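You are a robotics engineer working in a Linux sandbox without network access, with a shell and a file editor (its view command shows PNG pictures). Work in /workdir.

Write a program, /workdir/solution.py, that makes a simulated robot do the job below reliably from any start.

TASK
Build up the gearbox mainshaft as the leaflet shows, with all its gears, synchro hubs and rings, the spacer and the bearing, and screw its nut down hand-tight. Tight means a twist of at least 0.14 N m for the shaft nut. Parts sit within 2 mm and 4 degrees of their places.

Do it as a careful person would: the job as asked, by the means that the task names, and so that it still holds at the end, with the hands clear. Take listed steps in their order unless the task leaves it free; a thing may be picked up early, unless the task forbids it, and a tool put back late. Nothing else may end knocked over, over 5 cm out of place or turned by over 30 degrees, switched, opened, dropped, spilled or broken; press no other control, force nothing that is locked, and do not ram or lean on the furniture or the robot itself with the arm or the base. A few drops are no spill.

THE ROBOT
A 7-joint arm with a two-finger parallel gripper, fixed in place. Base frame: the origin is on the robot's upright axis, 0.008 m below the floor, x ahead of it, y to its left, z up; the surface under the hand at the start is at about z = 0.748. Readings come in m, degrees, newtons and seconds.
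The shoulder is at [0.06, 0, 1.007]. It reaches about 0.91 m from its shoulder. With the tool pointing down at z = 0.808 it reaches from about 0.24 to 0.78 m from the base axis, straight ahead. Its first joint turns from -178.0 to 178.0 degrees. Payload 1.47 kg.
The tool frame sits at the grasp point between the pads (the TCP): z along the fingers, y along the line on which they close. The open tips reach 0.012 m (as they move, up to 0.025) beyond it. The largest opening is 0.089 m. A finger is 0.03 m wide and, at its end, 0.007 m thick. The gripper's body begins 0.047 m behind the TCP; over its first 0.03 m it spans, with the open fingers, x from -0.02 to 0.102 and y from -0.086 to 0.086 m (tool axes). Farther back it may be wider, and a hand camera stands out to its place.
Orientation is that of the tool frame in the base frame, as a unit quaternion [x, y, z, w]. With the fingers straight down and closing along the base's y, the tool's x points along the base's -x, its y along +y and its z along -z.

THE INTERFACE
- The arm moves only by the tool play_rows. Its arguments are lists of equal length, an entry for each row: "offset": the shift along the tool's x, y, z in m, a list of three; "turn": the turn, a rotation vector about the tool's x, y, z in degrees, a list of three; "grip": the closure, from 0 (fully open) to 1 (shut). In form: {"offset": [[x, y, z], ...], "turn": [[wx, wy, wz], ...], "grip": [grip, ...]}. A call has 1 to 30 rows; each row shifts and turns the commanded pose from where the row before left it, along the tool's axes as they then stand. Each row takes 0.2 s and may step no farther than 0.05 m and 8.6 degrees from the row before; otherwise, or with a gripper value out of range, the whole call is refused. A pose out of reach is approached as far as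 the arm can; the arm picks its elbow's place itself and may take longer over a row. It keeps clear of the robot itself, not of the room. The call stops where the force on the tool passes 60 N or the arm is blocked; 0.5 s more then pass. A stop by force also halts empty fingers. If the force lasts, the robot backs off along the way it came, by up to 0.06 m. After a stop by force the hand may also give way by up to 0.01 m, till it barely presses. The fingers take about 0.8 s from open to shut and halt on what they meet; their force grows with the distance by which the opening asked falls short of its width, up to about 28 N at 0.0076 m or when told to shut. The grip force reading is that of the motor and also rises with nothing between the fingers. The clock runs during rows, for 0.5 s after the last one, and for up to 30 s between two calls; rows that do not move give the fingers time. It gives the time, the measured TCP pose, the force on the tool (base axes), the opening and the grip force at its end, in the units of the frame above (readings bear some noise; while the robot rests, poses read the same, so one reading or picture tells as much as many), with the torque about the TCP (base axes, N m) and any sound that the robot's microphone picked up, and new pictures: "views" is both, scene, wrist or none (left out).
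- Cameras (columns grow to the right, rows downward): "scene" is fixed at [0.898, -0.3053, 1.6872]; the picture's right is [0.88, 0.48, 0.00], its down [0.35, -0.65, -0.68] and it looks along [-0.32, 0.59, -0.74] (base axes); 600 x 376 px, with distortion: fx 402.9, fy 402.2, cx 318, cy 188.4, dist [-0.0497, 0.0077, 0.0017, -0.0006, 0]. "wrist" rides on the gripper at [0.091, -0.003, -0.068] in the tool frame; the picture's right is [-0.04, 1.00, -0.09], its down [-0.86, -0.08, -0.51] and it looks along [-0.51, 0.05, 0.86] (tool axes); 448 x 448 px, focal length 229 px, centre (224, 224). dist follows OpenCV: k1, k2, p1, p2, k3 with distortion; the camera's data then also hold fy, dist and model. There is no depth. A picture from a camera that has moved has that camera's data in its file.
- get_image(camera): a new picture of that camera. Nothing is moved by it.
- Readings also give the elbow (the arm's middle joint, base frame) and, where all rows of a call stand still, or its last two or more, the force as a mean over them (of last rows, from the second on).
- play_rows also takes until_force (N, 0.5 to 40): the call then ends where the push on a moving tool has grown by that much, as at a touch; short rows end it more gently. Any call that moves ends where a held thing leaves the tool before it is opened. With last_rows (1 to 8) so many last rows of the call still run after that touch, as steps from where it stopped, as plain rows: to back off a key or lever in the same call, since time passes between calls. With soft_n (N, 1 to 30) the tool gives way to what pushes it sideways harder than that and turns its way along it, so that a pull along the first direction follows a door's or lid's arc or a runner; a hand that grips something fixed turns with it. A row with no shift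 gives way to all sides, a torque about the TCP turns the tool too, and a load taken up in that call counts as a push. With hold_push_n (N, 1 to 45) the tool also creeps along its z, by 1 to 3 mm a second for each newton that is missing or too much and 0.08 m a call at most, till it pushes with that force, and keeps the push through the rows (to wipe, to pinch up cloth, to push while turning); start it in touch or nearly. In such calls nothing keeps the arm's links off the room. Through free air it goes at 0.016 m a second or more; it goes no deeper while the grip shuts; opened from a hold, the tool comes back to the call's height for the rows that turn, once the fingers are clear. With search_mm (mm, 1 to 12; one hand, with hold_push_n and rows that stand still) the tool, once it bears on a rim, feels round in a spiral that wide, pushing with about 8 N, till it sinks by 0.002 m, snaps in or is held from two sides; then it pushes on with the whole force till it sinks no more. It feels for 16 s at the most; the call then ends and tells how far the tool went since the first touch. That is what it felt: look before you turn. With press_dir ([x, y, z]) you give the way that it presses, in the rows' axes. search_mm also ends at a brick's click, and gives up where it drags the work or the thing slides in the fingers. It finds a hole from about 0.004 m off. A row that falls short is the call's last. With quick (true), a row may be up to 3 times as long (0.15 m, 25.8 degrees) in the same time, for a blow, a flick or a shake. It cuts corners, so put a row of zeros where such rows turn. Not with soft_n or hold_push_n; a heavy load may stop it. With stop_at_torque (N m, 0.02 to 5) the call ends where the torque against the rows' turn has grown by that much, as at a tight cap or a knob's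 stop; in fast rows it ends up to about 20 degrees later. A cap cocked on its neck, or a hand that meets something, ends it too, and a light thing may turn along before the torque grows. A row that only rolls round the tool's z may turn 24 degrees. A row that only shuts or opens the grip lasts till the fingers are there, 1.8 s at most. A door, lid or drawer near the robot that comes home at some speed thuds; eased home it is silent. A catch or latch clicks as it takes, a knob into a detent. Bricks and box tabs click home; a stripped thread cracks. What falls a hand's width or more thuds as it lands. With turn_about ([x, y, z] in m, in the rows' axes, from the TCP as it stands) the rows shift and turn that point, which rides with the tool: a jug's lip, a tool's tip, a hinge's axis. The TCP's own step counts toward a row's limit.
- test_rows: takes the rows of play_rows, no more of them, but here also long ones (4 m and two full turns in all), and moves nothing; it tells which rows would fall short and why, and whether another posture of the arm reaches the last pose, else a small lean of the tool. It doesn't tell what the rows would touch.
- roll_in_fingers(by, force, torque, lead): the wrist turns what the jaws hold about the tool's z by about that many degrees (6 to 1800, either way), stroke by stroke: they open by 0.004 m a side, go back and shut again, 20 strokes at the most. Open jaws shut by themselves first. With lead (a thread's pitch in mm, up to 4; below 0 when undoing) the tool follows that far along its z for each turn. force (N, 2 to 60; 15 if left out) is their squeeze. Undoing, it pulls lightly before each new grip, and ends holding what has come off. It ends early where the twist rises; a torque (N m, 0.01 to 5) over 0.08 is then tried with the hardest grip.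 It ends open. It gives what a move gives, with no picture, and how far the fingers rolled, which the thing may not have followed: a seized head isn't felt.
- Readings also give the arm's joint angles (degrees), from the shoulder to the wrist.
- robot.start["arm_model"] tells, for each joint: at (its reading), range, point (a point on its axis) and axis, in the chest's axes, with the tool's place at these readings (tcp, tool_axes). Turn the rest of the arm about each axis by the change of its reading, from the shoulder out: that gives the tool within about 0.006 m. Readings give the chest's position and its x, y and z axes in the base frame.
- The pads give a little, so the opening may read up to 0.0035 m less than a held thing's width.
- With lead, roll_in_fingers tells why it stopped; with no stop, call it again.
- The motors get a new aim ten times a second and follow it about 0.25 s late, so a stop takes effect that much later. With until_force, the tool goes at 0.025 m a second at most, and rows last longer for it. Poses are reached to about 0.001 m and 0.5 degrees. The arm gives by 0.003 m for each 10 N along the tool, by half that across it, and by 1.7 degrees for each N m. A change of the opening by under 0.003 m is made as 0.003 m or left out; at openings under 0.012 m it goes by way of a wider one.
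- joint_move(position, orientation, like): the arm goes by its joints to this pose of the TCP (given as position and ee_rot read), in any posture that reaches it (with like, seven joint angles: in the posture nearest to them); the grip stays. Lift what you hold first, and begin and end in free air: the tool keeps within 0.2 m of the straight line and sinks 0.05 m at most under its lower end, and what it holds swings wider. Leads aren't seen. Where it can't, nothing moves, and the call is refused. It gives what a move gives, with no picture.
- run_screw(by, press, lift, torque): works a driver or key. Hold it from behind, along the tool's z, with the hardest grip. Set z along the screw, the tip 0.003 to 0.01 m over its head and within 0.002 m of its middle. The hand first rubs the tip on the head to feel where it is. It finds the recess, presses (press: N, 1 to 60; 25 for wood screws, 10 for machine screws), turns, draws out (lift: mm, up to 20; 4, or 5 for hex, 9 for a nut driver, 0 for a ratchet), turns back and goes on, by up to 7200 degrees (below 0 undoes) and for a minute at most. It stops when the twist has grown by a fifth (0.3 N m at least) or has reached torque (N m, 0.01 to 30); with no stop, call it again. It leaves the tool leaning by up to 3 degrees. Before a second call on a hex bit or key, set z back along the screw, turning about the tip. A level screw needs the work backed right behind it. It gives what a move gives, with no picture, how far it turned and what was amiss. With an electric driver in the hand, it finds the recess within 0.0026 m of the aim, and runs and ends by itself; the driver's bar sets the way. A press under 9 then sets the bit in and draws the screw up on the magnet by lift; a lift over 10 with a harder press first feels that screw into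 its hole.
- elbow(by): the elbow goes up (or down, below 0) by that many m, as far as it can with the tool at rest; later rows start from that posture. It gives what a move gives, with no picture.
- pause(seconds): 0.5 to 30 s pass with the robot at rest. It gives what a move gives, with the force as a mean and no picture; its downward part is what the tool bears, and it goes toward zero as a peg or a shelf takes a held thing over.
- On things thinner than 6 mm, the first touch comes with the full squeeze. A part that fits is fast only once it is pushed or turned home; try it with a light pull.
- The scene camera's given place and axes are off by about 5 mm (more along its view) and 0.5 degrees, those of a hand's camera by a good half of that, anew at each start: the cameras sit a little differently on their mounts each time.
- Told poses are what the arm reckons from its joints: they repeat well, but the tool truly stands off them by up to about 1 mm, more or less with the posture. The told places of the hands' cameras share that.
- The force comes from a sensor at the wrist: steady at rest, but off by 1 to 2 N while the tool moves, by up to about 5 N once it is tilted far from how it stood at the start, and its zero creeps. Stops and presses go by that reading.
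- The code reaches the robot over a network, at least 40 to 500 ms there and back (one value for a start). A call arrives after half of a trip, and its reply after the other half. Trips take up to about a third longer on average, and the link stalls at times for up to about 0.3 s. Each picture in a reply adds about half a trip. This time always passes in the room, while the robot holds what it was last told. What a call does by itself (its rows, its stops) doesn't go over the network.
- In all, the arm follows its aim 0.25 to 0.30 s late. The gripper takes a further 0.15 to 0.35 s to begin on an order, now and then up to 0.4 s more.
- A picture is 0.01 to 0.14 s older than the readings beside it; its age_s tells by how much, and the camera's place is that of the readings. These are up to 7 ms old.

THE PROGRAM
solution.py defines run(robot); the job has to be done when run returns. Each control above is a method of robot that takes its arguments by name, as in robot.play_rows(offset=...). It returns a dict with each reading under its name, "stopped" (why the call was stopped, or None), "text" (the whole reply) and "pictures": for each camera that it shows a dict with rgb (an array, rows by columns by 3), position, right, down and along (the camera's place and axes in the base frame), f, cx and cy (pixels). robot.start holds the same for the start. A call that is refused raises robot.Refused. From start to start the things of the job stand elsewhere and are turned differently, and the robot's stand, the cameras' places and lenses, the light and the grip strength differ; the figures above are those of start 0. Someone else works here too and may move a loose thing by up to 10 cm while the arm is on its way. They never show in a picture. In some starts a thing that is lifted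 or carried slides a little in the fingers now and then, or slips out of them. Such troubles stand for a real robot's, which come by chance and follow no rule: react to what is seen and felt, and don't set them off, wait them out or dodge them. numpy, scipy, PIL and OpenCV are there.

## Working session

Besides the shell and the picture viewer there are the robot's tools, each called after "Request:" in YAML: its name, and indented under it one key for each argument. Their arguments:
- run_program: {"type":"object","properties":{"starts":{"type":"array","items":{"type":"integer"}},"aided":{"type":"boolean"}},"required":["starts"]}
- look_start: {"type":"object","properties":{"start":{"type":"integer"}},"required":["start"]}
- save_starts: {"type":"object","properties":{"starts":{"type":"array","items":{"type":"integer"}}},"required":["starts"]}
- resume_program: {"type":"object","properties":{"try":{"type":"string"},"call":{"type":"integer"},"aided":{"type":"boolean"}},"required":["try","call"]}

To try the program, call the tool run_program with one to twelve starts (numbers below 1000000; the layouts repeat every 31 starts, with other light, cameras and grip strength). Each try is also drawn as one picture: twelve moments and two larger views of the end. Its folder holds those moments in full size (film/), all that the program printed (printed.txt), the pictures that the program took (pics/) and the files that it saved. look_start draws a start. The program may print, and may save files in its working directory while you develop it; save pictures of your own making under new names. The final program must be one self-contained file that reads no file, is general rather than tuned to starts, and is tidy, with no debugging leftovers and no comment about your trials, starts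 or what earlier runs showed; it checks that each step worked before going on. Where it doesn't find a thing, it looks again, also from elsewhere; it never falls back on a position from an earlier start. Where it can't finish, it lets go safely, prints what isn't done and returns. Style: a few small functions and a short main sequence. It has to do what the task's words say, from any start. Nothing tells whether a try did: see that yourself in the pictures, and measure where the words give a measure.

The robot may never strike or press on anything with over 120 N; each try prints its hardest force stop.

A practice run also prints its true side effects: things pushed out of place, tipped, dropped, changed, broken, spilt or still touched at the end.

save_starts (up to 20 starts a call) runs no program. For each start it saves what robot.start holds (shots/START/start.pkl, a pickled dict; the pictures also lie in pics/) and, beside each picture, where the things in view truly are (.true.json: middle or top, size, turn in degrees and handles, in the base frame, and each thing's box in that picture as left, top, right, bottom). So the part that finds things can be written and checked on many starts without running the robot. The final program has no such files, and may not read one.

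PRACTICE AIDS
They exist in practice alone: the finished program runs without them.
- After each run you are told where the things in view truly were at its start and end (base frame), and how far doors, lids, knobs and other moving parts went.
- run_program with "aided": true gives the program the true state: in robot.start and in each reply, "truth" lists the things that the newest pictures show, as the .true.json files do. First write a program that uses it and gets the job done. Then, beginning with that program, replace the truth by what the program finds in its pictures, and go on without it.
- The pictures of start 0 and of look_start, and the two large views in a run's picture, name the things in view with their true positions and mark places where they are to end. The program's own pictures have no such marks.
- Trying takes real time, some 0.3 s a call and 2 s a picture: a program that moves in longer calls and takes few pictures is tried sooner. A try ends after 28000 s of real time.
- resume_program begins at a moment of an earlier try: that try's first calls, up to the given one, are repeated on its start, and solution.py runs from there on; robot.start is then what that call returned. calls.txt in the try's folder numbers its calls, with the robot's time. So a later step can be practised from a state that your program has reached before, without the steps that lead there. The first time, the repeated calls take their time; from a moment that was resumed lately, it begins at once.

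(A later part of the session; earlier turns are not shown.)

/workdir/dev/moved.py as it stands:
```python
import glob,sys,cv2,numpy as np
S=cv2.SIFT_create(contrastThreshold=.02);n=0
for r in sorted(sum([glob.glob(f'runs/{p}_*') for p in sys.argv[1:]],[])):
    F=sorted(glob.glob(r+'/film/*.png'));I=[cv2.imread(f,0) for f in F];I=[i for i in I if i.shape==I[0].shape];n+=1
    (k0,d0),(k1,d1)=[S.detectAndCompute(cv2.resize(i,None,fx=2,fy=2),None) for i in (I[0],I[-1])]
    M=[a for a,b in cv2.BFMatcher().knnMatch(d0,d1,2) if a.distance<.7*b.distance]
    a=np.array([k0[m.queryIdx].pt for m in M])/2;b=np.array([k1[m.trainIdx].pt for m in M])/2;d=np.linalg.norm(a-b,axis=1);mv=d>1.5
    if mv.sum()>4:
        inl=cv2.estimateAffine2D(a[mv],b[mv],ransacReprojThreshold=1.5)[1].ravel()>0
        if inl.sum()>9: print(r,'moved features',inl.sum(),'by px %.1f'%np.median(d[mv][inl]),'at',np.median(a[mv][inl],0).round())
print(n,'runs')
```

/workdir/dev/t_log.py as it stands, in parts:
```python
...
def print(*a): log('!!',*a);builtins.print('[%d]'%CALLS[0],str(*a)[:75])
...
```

View /workdir/runs/042_start416/film.png

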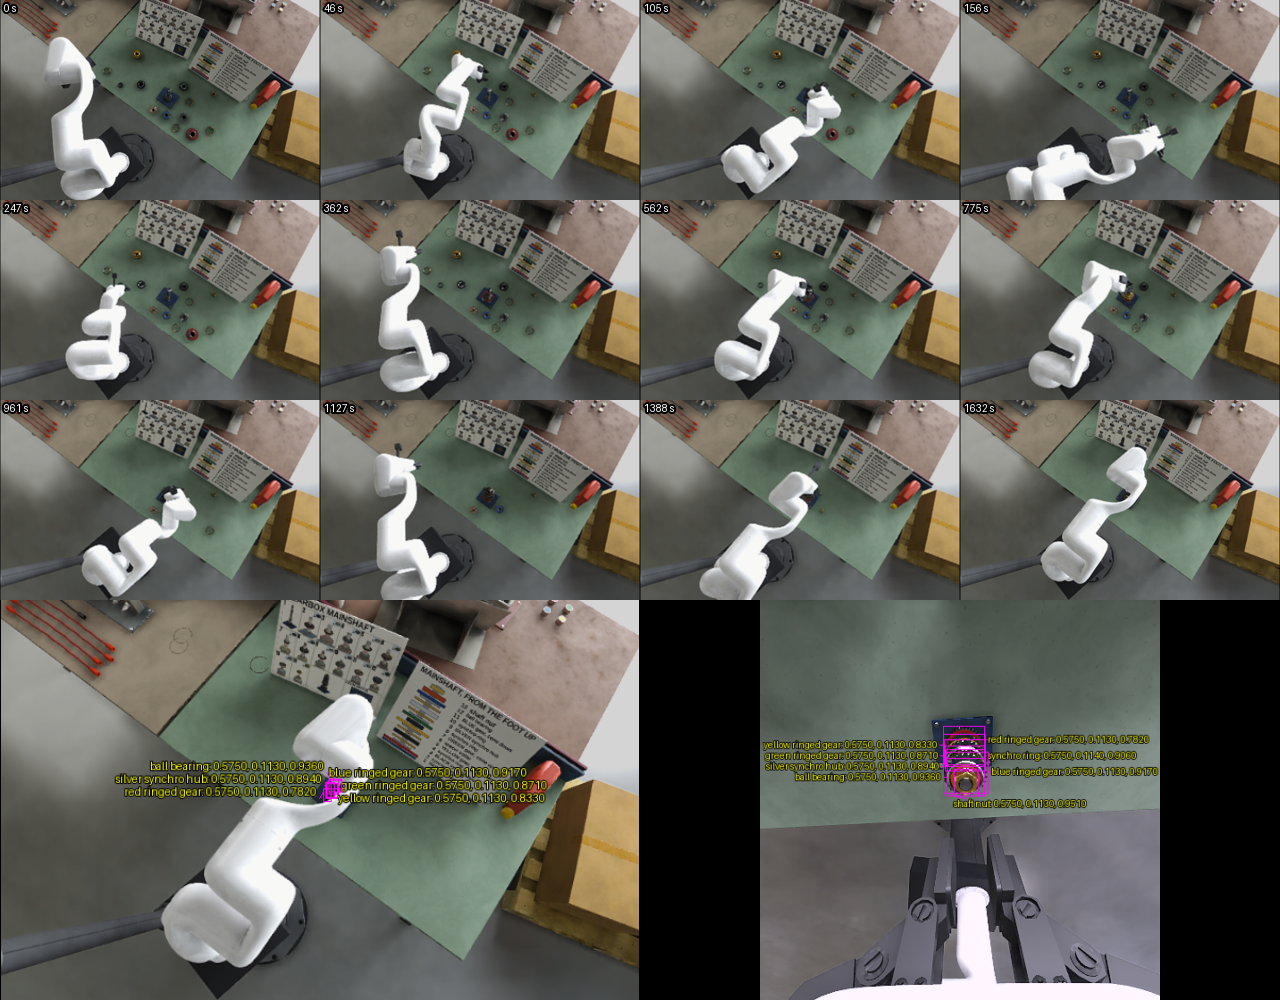

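Request:
run_program:
  starts: [418,419,420,422,423,429,433,421,427,409]

```text
start 418: the program ran to its end; ended at 1356 s after 544 calls; force stops 0; side effects: none; picture: runs/043_start418/film.png
truly, at the start (base frame, m): red ringed gear middle [0.531, 0.443, 0.749], turned 76.0 degrees; synchro ring middle [0.367, 0.337, 0.741], turned -17.0 degrees; black synchro hub middle [0.544, -0.216, 0.747], turned -43.0 degrees; synchro ring middle [0.373, 0.158, 0.741], turned 41.0 degrees; yellow ringed gear middle [0.563, 0.349, 0.754], turned 119.0 degrees; spacer collar middle [0.59, -0.099, 0.741], turned 169.0 degrees; green ringed gear middle [0.407, 0.606, 0.749], turned -31.0 degrees; synchro ring middle [0.323, 0.632, 0.741], turned -53.0 degrees; silver synchro hub middle [0.501, 0.03, 0.747], turned -32.0 degrees; synchro ring middle [0.662, -0.096, 0.741], turned -166.0 degrees; blue ringed gear middle [0.357, 0.469, 0.749], turned 173.0 degrees; ball bearing middle [0.437, -0.11, 0.743], turned 52.0 degrees; shaft nut middle [0.645, 0.126, 0.743], turned -80.0 degrees
truly, at the end (base frame, m): red ringed gear middle [0.513, 0.208, 0.788], turned 132.0 degrees; yellow ringed gear middle [0.514, 0.208, 0.844], turned 122.0 degrees; green ringed gear middle [0.514, 0.208, 0.886], turned -51.0 degrees; silver synchro hub middle [0.514, 0.208, 0.912], turned -79.0 degrees; synchro ring middle [0.513, 0.208, 0.925], turned -111.0 degrees; blue ringed gear middle [0.513, 0.207, 0.937], turned 108.0 degrees; ball bearing middle [0.514, 0.208, 0.958], turned -147.0 degrees; shaft nut middle [0.513, 0.208, 0.974], turned -110.0 degrees
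red gear: stopped in row 6: the held thing left the tool; the commanded pose is now the measured one
The mainshaft is built up and its nut is tight.

start 419: the program ran to its end; ended at 1270 s after 523 calls; force stops 0; side effects: none; picture: runs/043_start419/film.png
truly, at the start (base frame, m): red ringed gear middle [0.15, 0.531, 0.748], turned -12.0 degrees; synchro ring middle [0.181, 0.751, 0.74], turned -178.0 degrees; black synchro hub middle [0.442, 0.537, 0.746], turned -119.0 degrees; synchro ring middle [0.138, 0.658, 0.74], turned 140.0 degrees; yellow ringed gear middle [-0.06, 0.718, 0.752], turned -42.0 degrees; spacer collar middle [0.174, 0.367, 0.74], turned -149.0 degrees; green ringed gear middle [0.69, 0.153, 0.747], turned -41.0 degrees; synchro ring middle [0.498, 0.151, 0.74], turned -134.0 degrees; silver synchro hub middle [0.582, 0.22, 0.746], turned -9.0 degrees; synchro ring middle [0.41, 0.257, 0.74], turned -53.0 degrees; blue ringed gear middle [0.269, 0.332, 0.747], turned 133.0 degrees; ball bearing middle [0.557, 0.023, 0.742], turned 66.0 degrees; shaft nut middle [0.034, 0.543, 0.742], turned -103.0 degrees
truly, at the end (base frame, m): red ringed gear middle [0.316, 0.436, 0.784], turned 9.0 degrees; black synchro hub middle [0.316, 0.435, 0.809], turned -111.0 degrees; yellow ringed gear middle [0.316, 0.435, 0.837], turned -70.0 degrees; green ringed gear middle [0.316, 0.435, 0.877], turned 5.0 degrees; synchro ring middle [0.316, 0.435, 0.913], turned -20.0 degrees; silver synchro hub middle [0.316, 0.435, 0.901], turned 5.0 degrees; blue ringed gear middle [0.316, 0.435, 0.925], turned 144.0 degrees; ball bearing middle [0.316, 0.435, 0.945], turned -178.0 degrees; shaft nut middle [0.316, 0.435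, 0.96], turned -96.0 degrees
synchro ring: stopped in row 7: the held thing left the tool; the commanded pose is now the measured one
The mainshaft is built up and its nut is tight.

start 420: the program ran to its end; ended at 1179 s after 483 calls; force stops 0; side effects: none; picture: runs/043_start420/film.png
truly, at the start (base frame, m): red ringed gear middle [0.664, 0.155, 0.752], turned 105.0 degrees; synchro ring middle [0.624, 0.327, 0.744], turned 13.0 degrees; black synchro hub middle [0.319, 0.113, 0.75], turned -59.0 degrees; synchro ring middle [0.447, 0.49, 0.744], turned -121.0 degrees; yellow ringed gear middle [0.402, -0.23, 0.756], turned -102.0 degrees; spacer collar middle [0.643, 0.036, 0.744], turned 9.0 degrees; green ringed gear middle [0.525, 0.566, 0.751], turned -74.0 degrees; synchro ring middle [0.522, 0.441, 0.744], turned 160.0 degrees; silver synchro hub middle [0.397, -0.099, 0.75], turned -112.0 degrees; synchro ring middle [0.496, 0.038, 0.744], turned -108.0 degrees; blue ringed gear middle [0.425, 0.354, 0.751], turned 148.0 degrees; ball bearing middle [0.383, 0.684, 0.746], turned -166.0 degrees; shaft nut middle [0.45, 0.146, 0.746], turned 117.0 degrees
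truly, at the end (base frame, m): red ringed gear middle [0.487, 0.235, 0.79], turned 120.0 degrees; yellow ringed gear middle [0.488, 0.235, 0.845], turned 78.0 degrees; green ringed gear middle [0.488, 0.235, 0.886], turned -114.0 degrees; silver synchro hub middle [0.488, 0.235, 0.911], turned -155.0 degrees; synchro ring middle [0.487, 0.235, 0.924], turned 8.0 degrees; blue ringed gear middle [0.487, 0.235, 0.936], turned -172.0 degrees; ball bearing middle [0.487, 0.235, 0.956], turned 179.0 degrees; shaft nut middle [0.487, 0.235, 0.972], turned -24.0 degrees
The mainshaft is built up and its nut is tight.

start 422: the program ran to its end; ended at 1552 s after 640 calls; force stops 1, the hardest at 64 N; side effects: none; picture: runs/043_start422/film.png
truly, at the start (base frame, m): red ringed gear middle [0.575, 0.101, 0.745], turned 53.0 degrees; synchro ring middle [0.545, 0.456, 0.737], turned -166.0 degrees; black synchro hub middle [0.093, 0.636, 0.743], turned 172.0 degrees; synchro ring middle [0.3, 0.666, 0.737], turned 18.0 degrees; yellow ringed gear middle [0.703, -0.027, 0.749], turned -63.0 degrees; spacer collar middle [0.433, 0.019, 0.737], turned 123.0 degrees; green ringed gear middle [0.229, 0.456, 0.744], turned -81.0 degrees; synchro ring middle [0.426, 0.156, 0.737], turned -91.0 degrees; silver synchro hub middle [0.257, 0.37, 0.743], turned 72.0 degrees; synchro ring middle [0.503, 0.235, 0.737], turned 133.0 degrees; blue ringed gear middle [0.357, 0.497, 0.744], turned -153.0 degrees; ball bearing middle [0.145, 0.547, 0.739], turned -130.0 degrees; shaft nut middle [0.363, 0.231, 0.739], turned 86.0 degrees
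truly, at the end (base frame, m): red ringed gear middle [0.402, 0.379, 0.779], turned 41.0 degrees; yellow ringed gear middle [0.402, 0.379, 0.829], turned -8.0 degrees; green ringed gear middle [0.402, 0.379, 0.867], turned -15.0 degrees; synchro ring middle [0.401, 0.38, 0.901], turned 52.0 degrees; silver synchro hub middle [0.401, 0.379, 0.889], turned 119.0 degrees; blue ringed gear middle [0.401, 0.379, 0.912], turned -139.0 degrees; ball bearing middle [0.402, 0.379, 0.931], turned -127.0 degrees; shaft nut middle [0.401, 0.379, 0.945], turned 6.0 degrees
synchro ring: stopped in row 4: the held thing left the tool; the commanded pose is now the measured one
spacer collar: stopped in row 26: the held thing left the tool; the commanded pose is now the measured one
spacer collar: stopped in row 7: the held thing left the tool; the commanded pose is now the measured one
The mainshaft is built up and its nut is tight.

start 423: the program ran to its end; ended at 1318 s after 549 calls; force stops 0; side effects: none; picture: runs/043_start423/film.png
truly, at the start (base frame, m): red ringed gear middle [0.217, -0.469, 0.751], turned -61.0 degrees; synchro ring middle [0.377, -0.259, 0.743], turned -71.0 degrees; black synchro hub middle [0.317, -0.548, 0.749], turned 45.0 degrees; synchro ring middle [0.591, -0.157, 0.743], turned -77.0 degrees; yellow ringed gear middle [0.441, -0.168, 0.755], turned 9.0 degrees; spacer collar middle [0.195, -0.652, 0.743], turned 143.0 degrees; green ringed gear middle [0.332, -0.395, 0.751], turned -6.0 degrees; synchro ring middle [0.166, -0.723, 0.743], turned -170.0 degrees; silver synchro hub middle [0.67, -0.262, 0.749], turned -60.0 degrees; synchro ring middle [0.635, 0.026, 0.743], turned 140.0 degrees; blue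 ringed gear middle [0.334, -0.737, 0.751], turned -31.0 degrees; ball bearing middle [0.497, -0.519, 0.745], turned 47.0 degrees; shaft nut middle [0.523, -0.446, 0.745], turned 157.0 degrees
truly, at the end (base frame, m): red ringed gear middle [0.4, -0.449, 0.786], turned -95.0 degrees; black synchro hub middle [0.4, -0.449, 0.809], turned 55.0 degrees; yellow ringed gear middle [0.4, -0.449, 0.836], turned -132.0 degrees; green ringed gear middle [0.4, -0.449, 0.874], turned 38.0 degrees; synchro ring middle [0.4, -0.449, 0.909], turned -131.0 degrees; silver synchro hub middle [0.4, -0.45, 0.897], turned -65.0 degrees; blue ringed gear middle [0.4, -0.449, 0.92], turned -30.0 degrees; ball bearing middle [0.4, -0.449, 0.939], turned 62.0 degrees; shaft nut middle [0.4, -0.449, 0.953], turned -178.0 degrees
spacer collar: the jaws missed it
silver hub: stopped in row 11: the held thing left the tool; the commanded pose is now the measured one
The mainshaft is built up and its nut is tight.

start 429: the program ran to its end; ended at 1526 s after 691 calls; force stops 0; side effects: none; picture: runs/043_start429/film.png
truly, at the start (base frame, m): red ringed gear middle [0.417, 0.571, 0.762], turned -71.0 degrees; synchro ring middle [0.257, 0.264, 0.754], turned -101.0 degrees; black synchro hub middle [0.381, -0.11, 0.76], turned 110.0 degrees; synchro ring middle [0.539, 0.327, 0.754], turned 24.0 degrees; yellow ringed gear middle [0.474, -0.09, 0.766], turned -99.0 degrees; spacer collar middle [0.329, 0.133, 0.754], turned -151.0 degrees; green ringed gear middle [0.555, 0.214, 0.761], turned -97.0 degrees; synchro ring middle [0.372, 0.025, 0.754], turned 67.0 degrees; silver synchro hub middle [0.265, 0.556, 0.76], turned 179.0 degrees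; synchro ring middle [0.448, -0.01, 0.754], turned -134.0 degrees; blue ringed gear middle [0.561, 0.066, 0.761], turned -120.0 degrees; ball bearing middle [0.405, 0.459, 0.756], turned -66.0 degrees; shaft nut middle [0.294, 0.453, 0.756], turned 158.0 degrees
truly, at the end (base frame, m): red ringed gear middle [0.379, 0.292, 0.798], turned -82.0 degrees; yellow ringed gear middle [0.38, 0.292, 0.85], turned 30.0 degrees; green ringed gear middle [0.38, 0.292, 0.889], turned 88.0 degrees; silver synchro hub middle [0.379, 0.293, 0.913], turned 162.0 degrees; synchro ring middle [0.38, 0.293, 0.925], turned 148.0 degrees; blue ringed gear middle [0.38, 0.293, 0.937], turned -15.0 degrees; ball bearing middle [0.379, 0.293, 0.956], turned -45.0 degrees; shaft nut middle [0.379, 0.293, 0.971], turned -37.0 degrees
green gear: stopped in row 9: the held thing left the tool; the commanded pose is now the measured one
blue gear: stopped in row 7: the held thing left the tool; the commanded pose is now the measured one
The mainshaft is built up and its nut is tight.

start 433: the program ran to its end; ended at 1363 s after 567 calls; force stops 0; side effects: none; picture: runs/043_start433/film.png
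truly, at the start (base frame, m): red ringed gear middle [0.436, 0.28, 0.761], turned 109.0 degrees; synchro ring middle [0.448, 0.112, 0.753], turned 128.0 degrees; black synchro hub middle [0.791, 0.148, 0.759], turned 36.0 degrees; synchro ring middle [0.241, 0.275, 0.753], turned 177.0 degrees; yellow ringed gear middle [0.578, 0.014, 0.766], turned -28.0 degrees; spacer collar middle [0.521, 0.084, 0.753], turned -94.0 degrees; green ringed gear middle [0.717, -0.102, 0.761], turned -49.0 degrees; synchro ring middle [0.845, -0.083, 0.753], turned -35.0 degrees; silver synchro hub middle [0.266, 0.382, 0.759], turned 154.0 degrees; synchro ring middle [0.648, 0.295, 0.753], turned 136.0 degrees; blue ringed gear middle [0.35, 0.5, 0.761], turned 167.0 degrees; ball bearing middle [0.841, -0.199, 0.755], turned 92.0 degrees; shaft nut middle [0.765, 0.012, 0.755], turned -83.0 degrees
truly, at the end (base frame, m): red ringed gear middle [0.588, 0.186, 0.799], turned 163.0 degrees; yellow ringed gear middle [0.588, 0.186, 0.852], turned -51.0 degrees; green ringed gear middle [0.588, 0.186, 0.893], turned -22.0 degrees; synchro ring middle [0.588, 0.187, 0.93], turned 9.0 degrees; silver synchro hub middle [0.588, 0.186, 0.917], turned 143.0 degrees; blue ringed gear middle [0.588, 0.186, 0.941], turned 155.0 degrees; ball bearing middle [0.588, 0.186, 0.962], turned 96.0 degrees; shaft nut middle [0.588, 0.186, 0.977], turned 174.0 degrees
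synchro ring: stopped in row 4: the held thing left the tool; the commanded pose is now the measured one
press_bearing: stopped in row 1: the held thing left the tool; the commanded pose is now the measured one
The mainshaft is built up and its nut is tight.

start 421: the program ran to its end; ended at 1242 s after 514 calls; force stops 0; side effects: none; picture: runs/043_start421/film.png
truly, at the start (base frame, m): red ringed gear middle [0.414, 0.47, 0.758], turned -45.0 degrees; synchro ring middle [0.32, 0.382, 0.751], turned 34.0 degrees; black synchro hub middle [0.606, 0.205, 0.756], turned -79.0 degrees; synchro ring middle [0.255, 0.472, 0.751], turned 163.0 degrees; yellow ringed gear middle [0.732, 0.158, 0.762], turned -47.0 degrees; spacer collar middle [0.649, 0.089, 0.751], turned 154.0 degrees; green ringed gear middle [0.505, 0.159, 0.758], turned -146.0 degrees; synchro ring middle [0.567, 0.093, 0.751], turned -153.0 degrees; silver synchro hub middle [0.324, 0.592, 0.756], turned -61.0 degrees; synchro ring middle [0.797, 0.053, 0.751], turned -41.0 degrees; blue ringed gear middle [0.241, 0.656, 0.758], turned -18.0 degrees; ball bearing middle [0.574, 0.338, 0.753], turned -180.0 degrees; shaft nut middle [0.384, 0.246, 0.753], turned 167.0 degrees
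truly, at the end (base frame, m): red ringed gear middle [0.472, 0.357, 0.792], turned -32.0 degrees; yellow ringed gear middle [0.472, 0.357, 0.841], turned -29.0 degrees; green ringed gear middle [0.472, 0.356, 0.878], turned -50.0 degrees; silver synchro hub middle [0.472, 0.357, 0.901], turned -46.0 degrees; synchro ring middle [0.472, 0.357, 0.912], turned 12.0 degrees; blue ringed gear middle [0.472, 0.357, 0.923], turned -65.0 degrees; ball bearing middle [0.472, 0.357, 0.941], turned 149.0 degrees; shaft nut middle [0.472, 0.357, 0.955], turned 36.0 degrees
The mainshaft is built up and its nut is tight.

start 427: the program ran to its end; ended at 1311 s after 556 calls; force stops 0; side effects: none; picture: runs/043_start427/film.png
truly, at the start (base frame, m): red ringed gear middle [0.798, -0.087, 0.763], turned -157.0 degrees; synchro ring middle [0.321, 0.284, 0.755], turned 128.0 degrees; black synchro hub middle [0.136, 0.554, 0.761], turned 148.0 degrees; synchro ring middle [0.569, 0.343, 0.755], turned 7.0 degrees; yellow ringed gear middle [0.426, 0.513, 0.768], turned -5.0 degrees; spacer collar middle [0.563, 0.051, 0.755], turned 10.0 degrees; green ringed gear middle [0.648, 0.278, 0.763], turned 103.0 degrees; synchro ring middle [0.304, 0.379, 0.755], turned -60.0 degrees; silver synchro hub middle [0.227, 0.598, 0.761], turned 128.0 degrees; synchro ring middle [0.684, 0.185, 0.755], turned -136.0 degrees; blue ringed gear middle [0.393, 0.218, 0.763], turned -43.0 degrees; ball bearing middle [0.602, 0.124, 0.757], turned -28.0 degrees; shaft nut middle [0.623, -0.019, 0.757], turned 162.0 degrees
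truly, at the end (base frame, m): red ringed gear middle [0.53, 0.234, 0.802], turned -110.0 degrees; yellow ringed gear middle [0.529, 0.234, 0.858], turned -19.0 degrees; green ringed gear middle [0.529, 0.234, 0.9], turned 140.0 degrees; silver synchro hub middle [0.529, 0.233, 0.925], turned 71.0 degrees; synchro ring middle [0.53, 0.233, 0.938], turned -130.0 degrees; blue ringed gear middle [0.529, 0.234, 0.95], turned 10.0 degrees; ball bearing middle [0.53, 0.233, 0.972], turned -58.0 degrees; shaft nut middle [0.529, 0.233, 0.988], turned -6.0 degrees
synchro ring: stopped in row 13: the held thing left the tool; the commanded pose is now the measured one
The mainshaft is built up and its nut is tight.

start 409: the program ran to its end; ended at 1251 s after 506 calls; force stops 0; side effects: none; picture: runs/043_start409/film.png
truly, at the start (base frame, m): red ringed gear middle [0.501, 0.046, 0.747], turned 118.0 degrees; synchro ring middle [0.291, 0.315, 0.739], turned -28.0 degrees; black synchro hub middle [0.583, -0.07, 0.745], turned -173.0 degrees; synchro ring middle [0.151, 0.504, 0.739], turned 107.0 degrees; yellow ringed gear middle [0.558, 0.276, 0.751], turned 162.0 degrees; spacer collar middle [0.432, 0.231, 0.739], turned 48.0 degrees; green ringed gear middle [0.302, 0.626, 0.746], turned 29.0 degrees; synchro ring middle [0.364, 0.18, 0.739], turned 25.0 degrees; silver synchro hub middle [0.633, 0.043, 0.745], turned 127.0 degrees; synchro ring middle [0.49, 0.398, 0.739], turned -30.0 degrees; blue ringed gear middle [0.314, 0.421, 0.746], turned -141.0 degrees; ball bearing middle [0.185, 0.724, 0.741], turned -151.0 degrees; shaft nut middle [0.228, 0.404, 0.741], turned 40.0 degrees
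truly, at the end (base frame, m): red ringed gear middle [0.412, 0.351, 0.783], turned -119.0 degrees; yellow ringed gear middle [0.412, 0.351, 0.834], turned 162.0 degrees; green ringed gear middle [0.412, 0.351, 0.873], turned -6.0 degrees; synchro ring middle [0.412, 0.352, 0.909], turned -83.0 degrees; silver synchro hub middle [0.412, 0.352, 0.897], turned -178.0 degrees; blue ringed gear middle [0.412, 0.352, 0.92], turned -88.0 degrees; ball bearing middle [0.412, 0.351, 0.939], turned -171.0 degrees; shaft nut middle [0.412, 0.351, 0.954], turned -89.0 degrees
The mainshaft is built up and its nut is tight.
```

```bash
cd /workdir && python3 dev/moved.py 043; python3 - <<'E'
import numpy as np
T={418:(.741,.788,.844,.886,.912,.937,.958,.974),419:(.74,.784,.837,.877,.901,.925,.945,.96),420:(.744,.79,.845,.886,.911,.936,.956,.972),
422:(.737,.779,.829,.867,.889,.912,.931,.945),423:(.743,.786,.836,.874,.897,.92,.939,.953),429:(.754,.798,.85,.889,.913,.937,.956,.971),
433:(.753,.799,.852,.893,.917,.941,.962,.977),421:(.751,.792,.841,.878,.901,.923,.941,.955),427:(.755,.802,.858,.9,.925,.95,.972,.988),409:(.739,.783,.834,.873,.897,.92,.939,.954)}
n=np.array([5,49,101,140.5,164,187.5,207,222])
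for k,v in T.items():
    p=np.polyfit(n,v,1);print(k,'scale %.3f'%(p[0]*1e3),'worst %.1f mm'%(np.abs(np.polyval(p,n)-v).max()*1e3))
E
for d in runs/04[123]_*; do cmp -s $d/solution.py solution.py || echo differs $d; done
echo done: $(grep -l "is built up" runs/04[123]_*/printed.txt | wc -l) of $(ls -d runs/04[123]_* | wc -l)
echo slips; grep -H "left the tool" runs/04[123]_*/printed.txt | grep -v press_bearing | cut -d/ -f2 | uniq -c
echo missed; grep -H -E "missed it|not sit right|out of reach" runs/04[123]_*/printed.txt | cut -d/ -f2- 
grep -n -E "open\(|pickle|truth|savez|imwrite" solution.py
```

```text
runs/043_start418 moved features 12 by px 26.5 at [371.  70.]
10 runs
418 scale 1.075 worst 0.4 mm
419 scale 1.015 worst 0.4 mm
420 scale 1.051 worst 0.3 mm
422 scale 0.959 worst 0.4 mm
423 scale 0.968 worst 0.3 mm
429 scale 1.001 worst 0.5 mm
433 scale 1.031 worst 0.5 mm
421 scale 0.942 worst 0.5 mm
427 scale 1.073 worst 0.6 mm
409 scale 0.990 worst 0.4 mm
done: 33 of 34
slips
      2 041_start328
      1 041_start333
      1 041_start334
      4 041_start338
      2 041_start339
      2 042_start404
      1 042_start408
      2 042_start410
      3 042_start416
      1 043_start418
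      1 043_start419
      3 043_start422
      1 043_start423
      1 043_start427
      2 043_start429
      1 043_start433
missed
041_start316/printed.txt:synchro ring: the jaws missed it
041_start334/printed.txt:synchro ring: the jaws missed it
041_start335/printed.txt:red gear: the jaws missed it
041_start339/printed.txt:black hub: the jaws missed it
042_start405/printed.txt:silver hub: the jaws missed it
042_start410/printed.txt:synchro ring: it does not sit right in the fingers
042_start411/printed.txt:synchro ring: the jaws missed it
042_start412/printed.txt:black hub: out of reach
042_start417/printed.txt:green gear: it does not sit right in the fingers
043_start423/printed.txt:spacer collar: the jaws missed it
```

View /workdir/runs/043_start433/film.png

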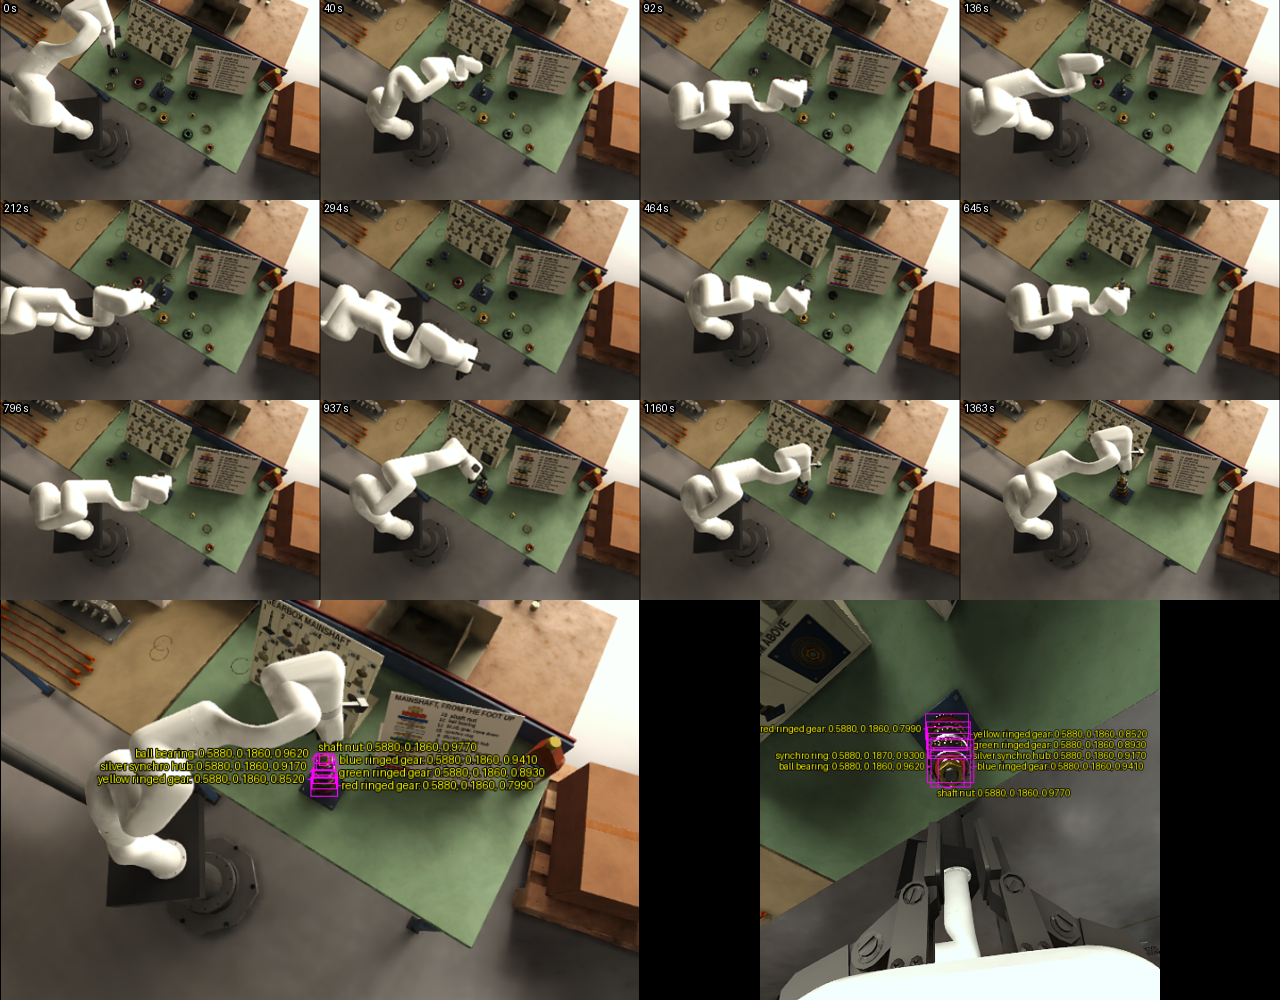

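View /workdir/runs/043_start418/film.png

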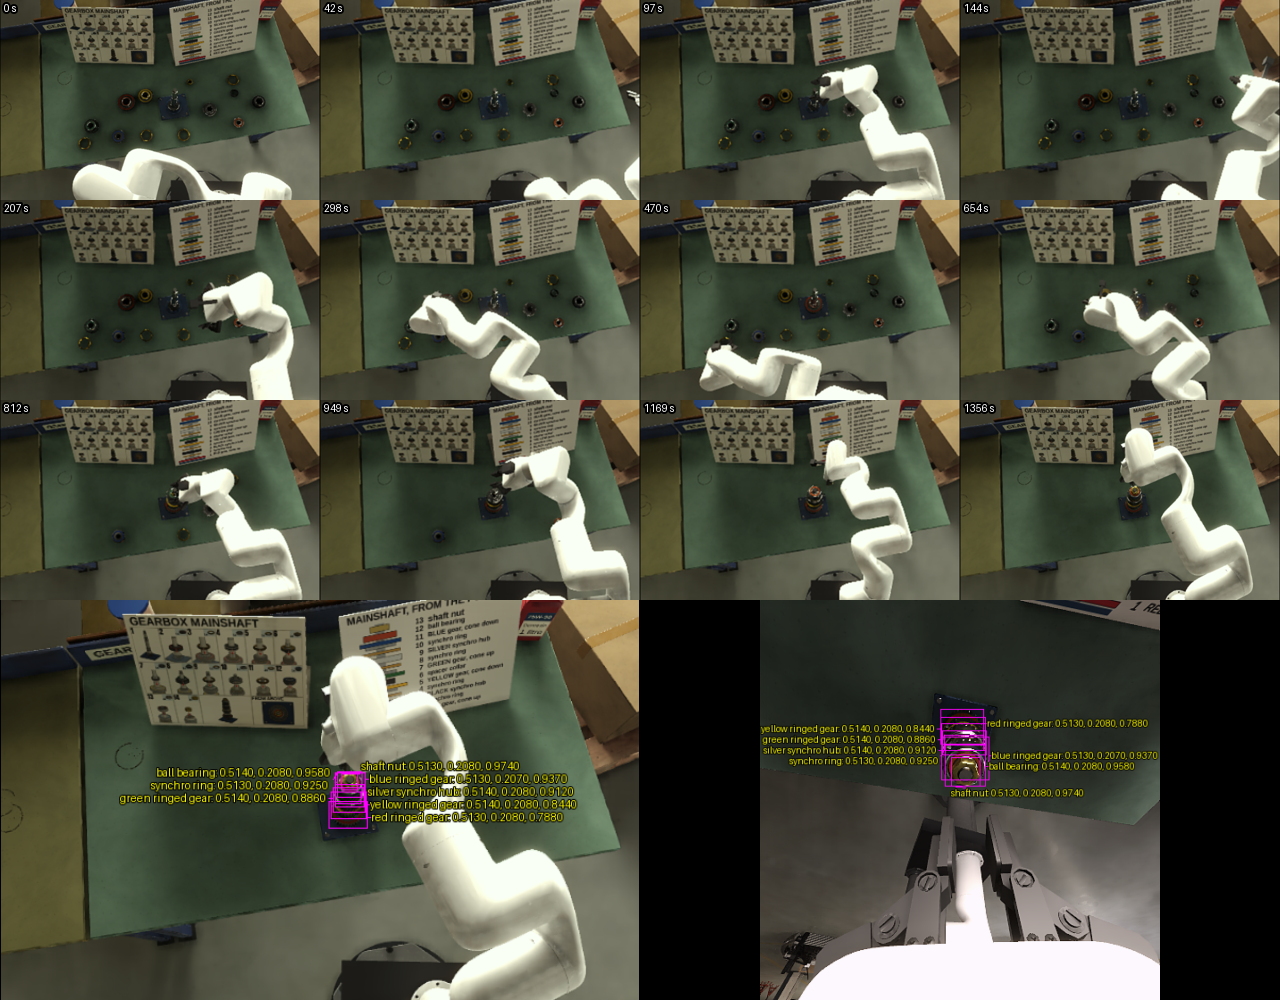

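```bash
cd /workdir && cat dev/moved.py; ls runs/043_start418/film
```

```text
import glob,sys,cv2,numpy as np
S=cv2.SIFT_create(contrastThreshold=.02);n=0
for r in sorted(sum([glob.glob(f'runs/{p}_*') for p in sys.argv[1:]],[])):
    F=sorted(glob.glob(r+'/film/*.png'));I=[cv2.imread(f,0) for f in F];I=[i for i in I if i.shape==I[0].shape];n+=1
    (k0,d0),(k1,d1)=[S.detectAndCompute(cv2.resize(i,None,fx=2,fy=2),None) for i in (I[0],I[-1])]
    M=[a for a,b in cv2.BFMatcher().knnMatch(d0,d1,2) if a.distance<.7*b.distance]
    a=np.array([k0[m.queryIdx].pt for m in M])/2;b=np.array([k1[m.trainIdx].pt for m in M])/2;d=np.linalg.norm(a-b,axis=1);mv=d>1.5
    if mv.sum()>4:
        inl=cv2.estimateAffine2D(a[mv],b[mv],ransacReprojThreshold=1.5)[1].ravel()>0
        if inl.sum()>9: print(r,'moved features',inl.sum(),'by px %.1f'%np.median(d[mv][inl]),'at',np.median(a[mv][inl],0).round())
print(n,'runs')
00_0s.png
01_42s.png
02_97s.png
03_144s.png
04_207s.png
05_298s.png
06_470s.png
07_654s.png
08_812s.png
09_949s.png
10_1169s.png
11_1356s.png
```

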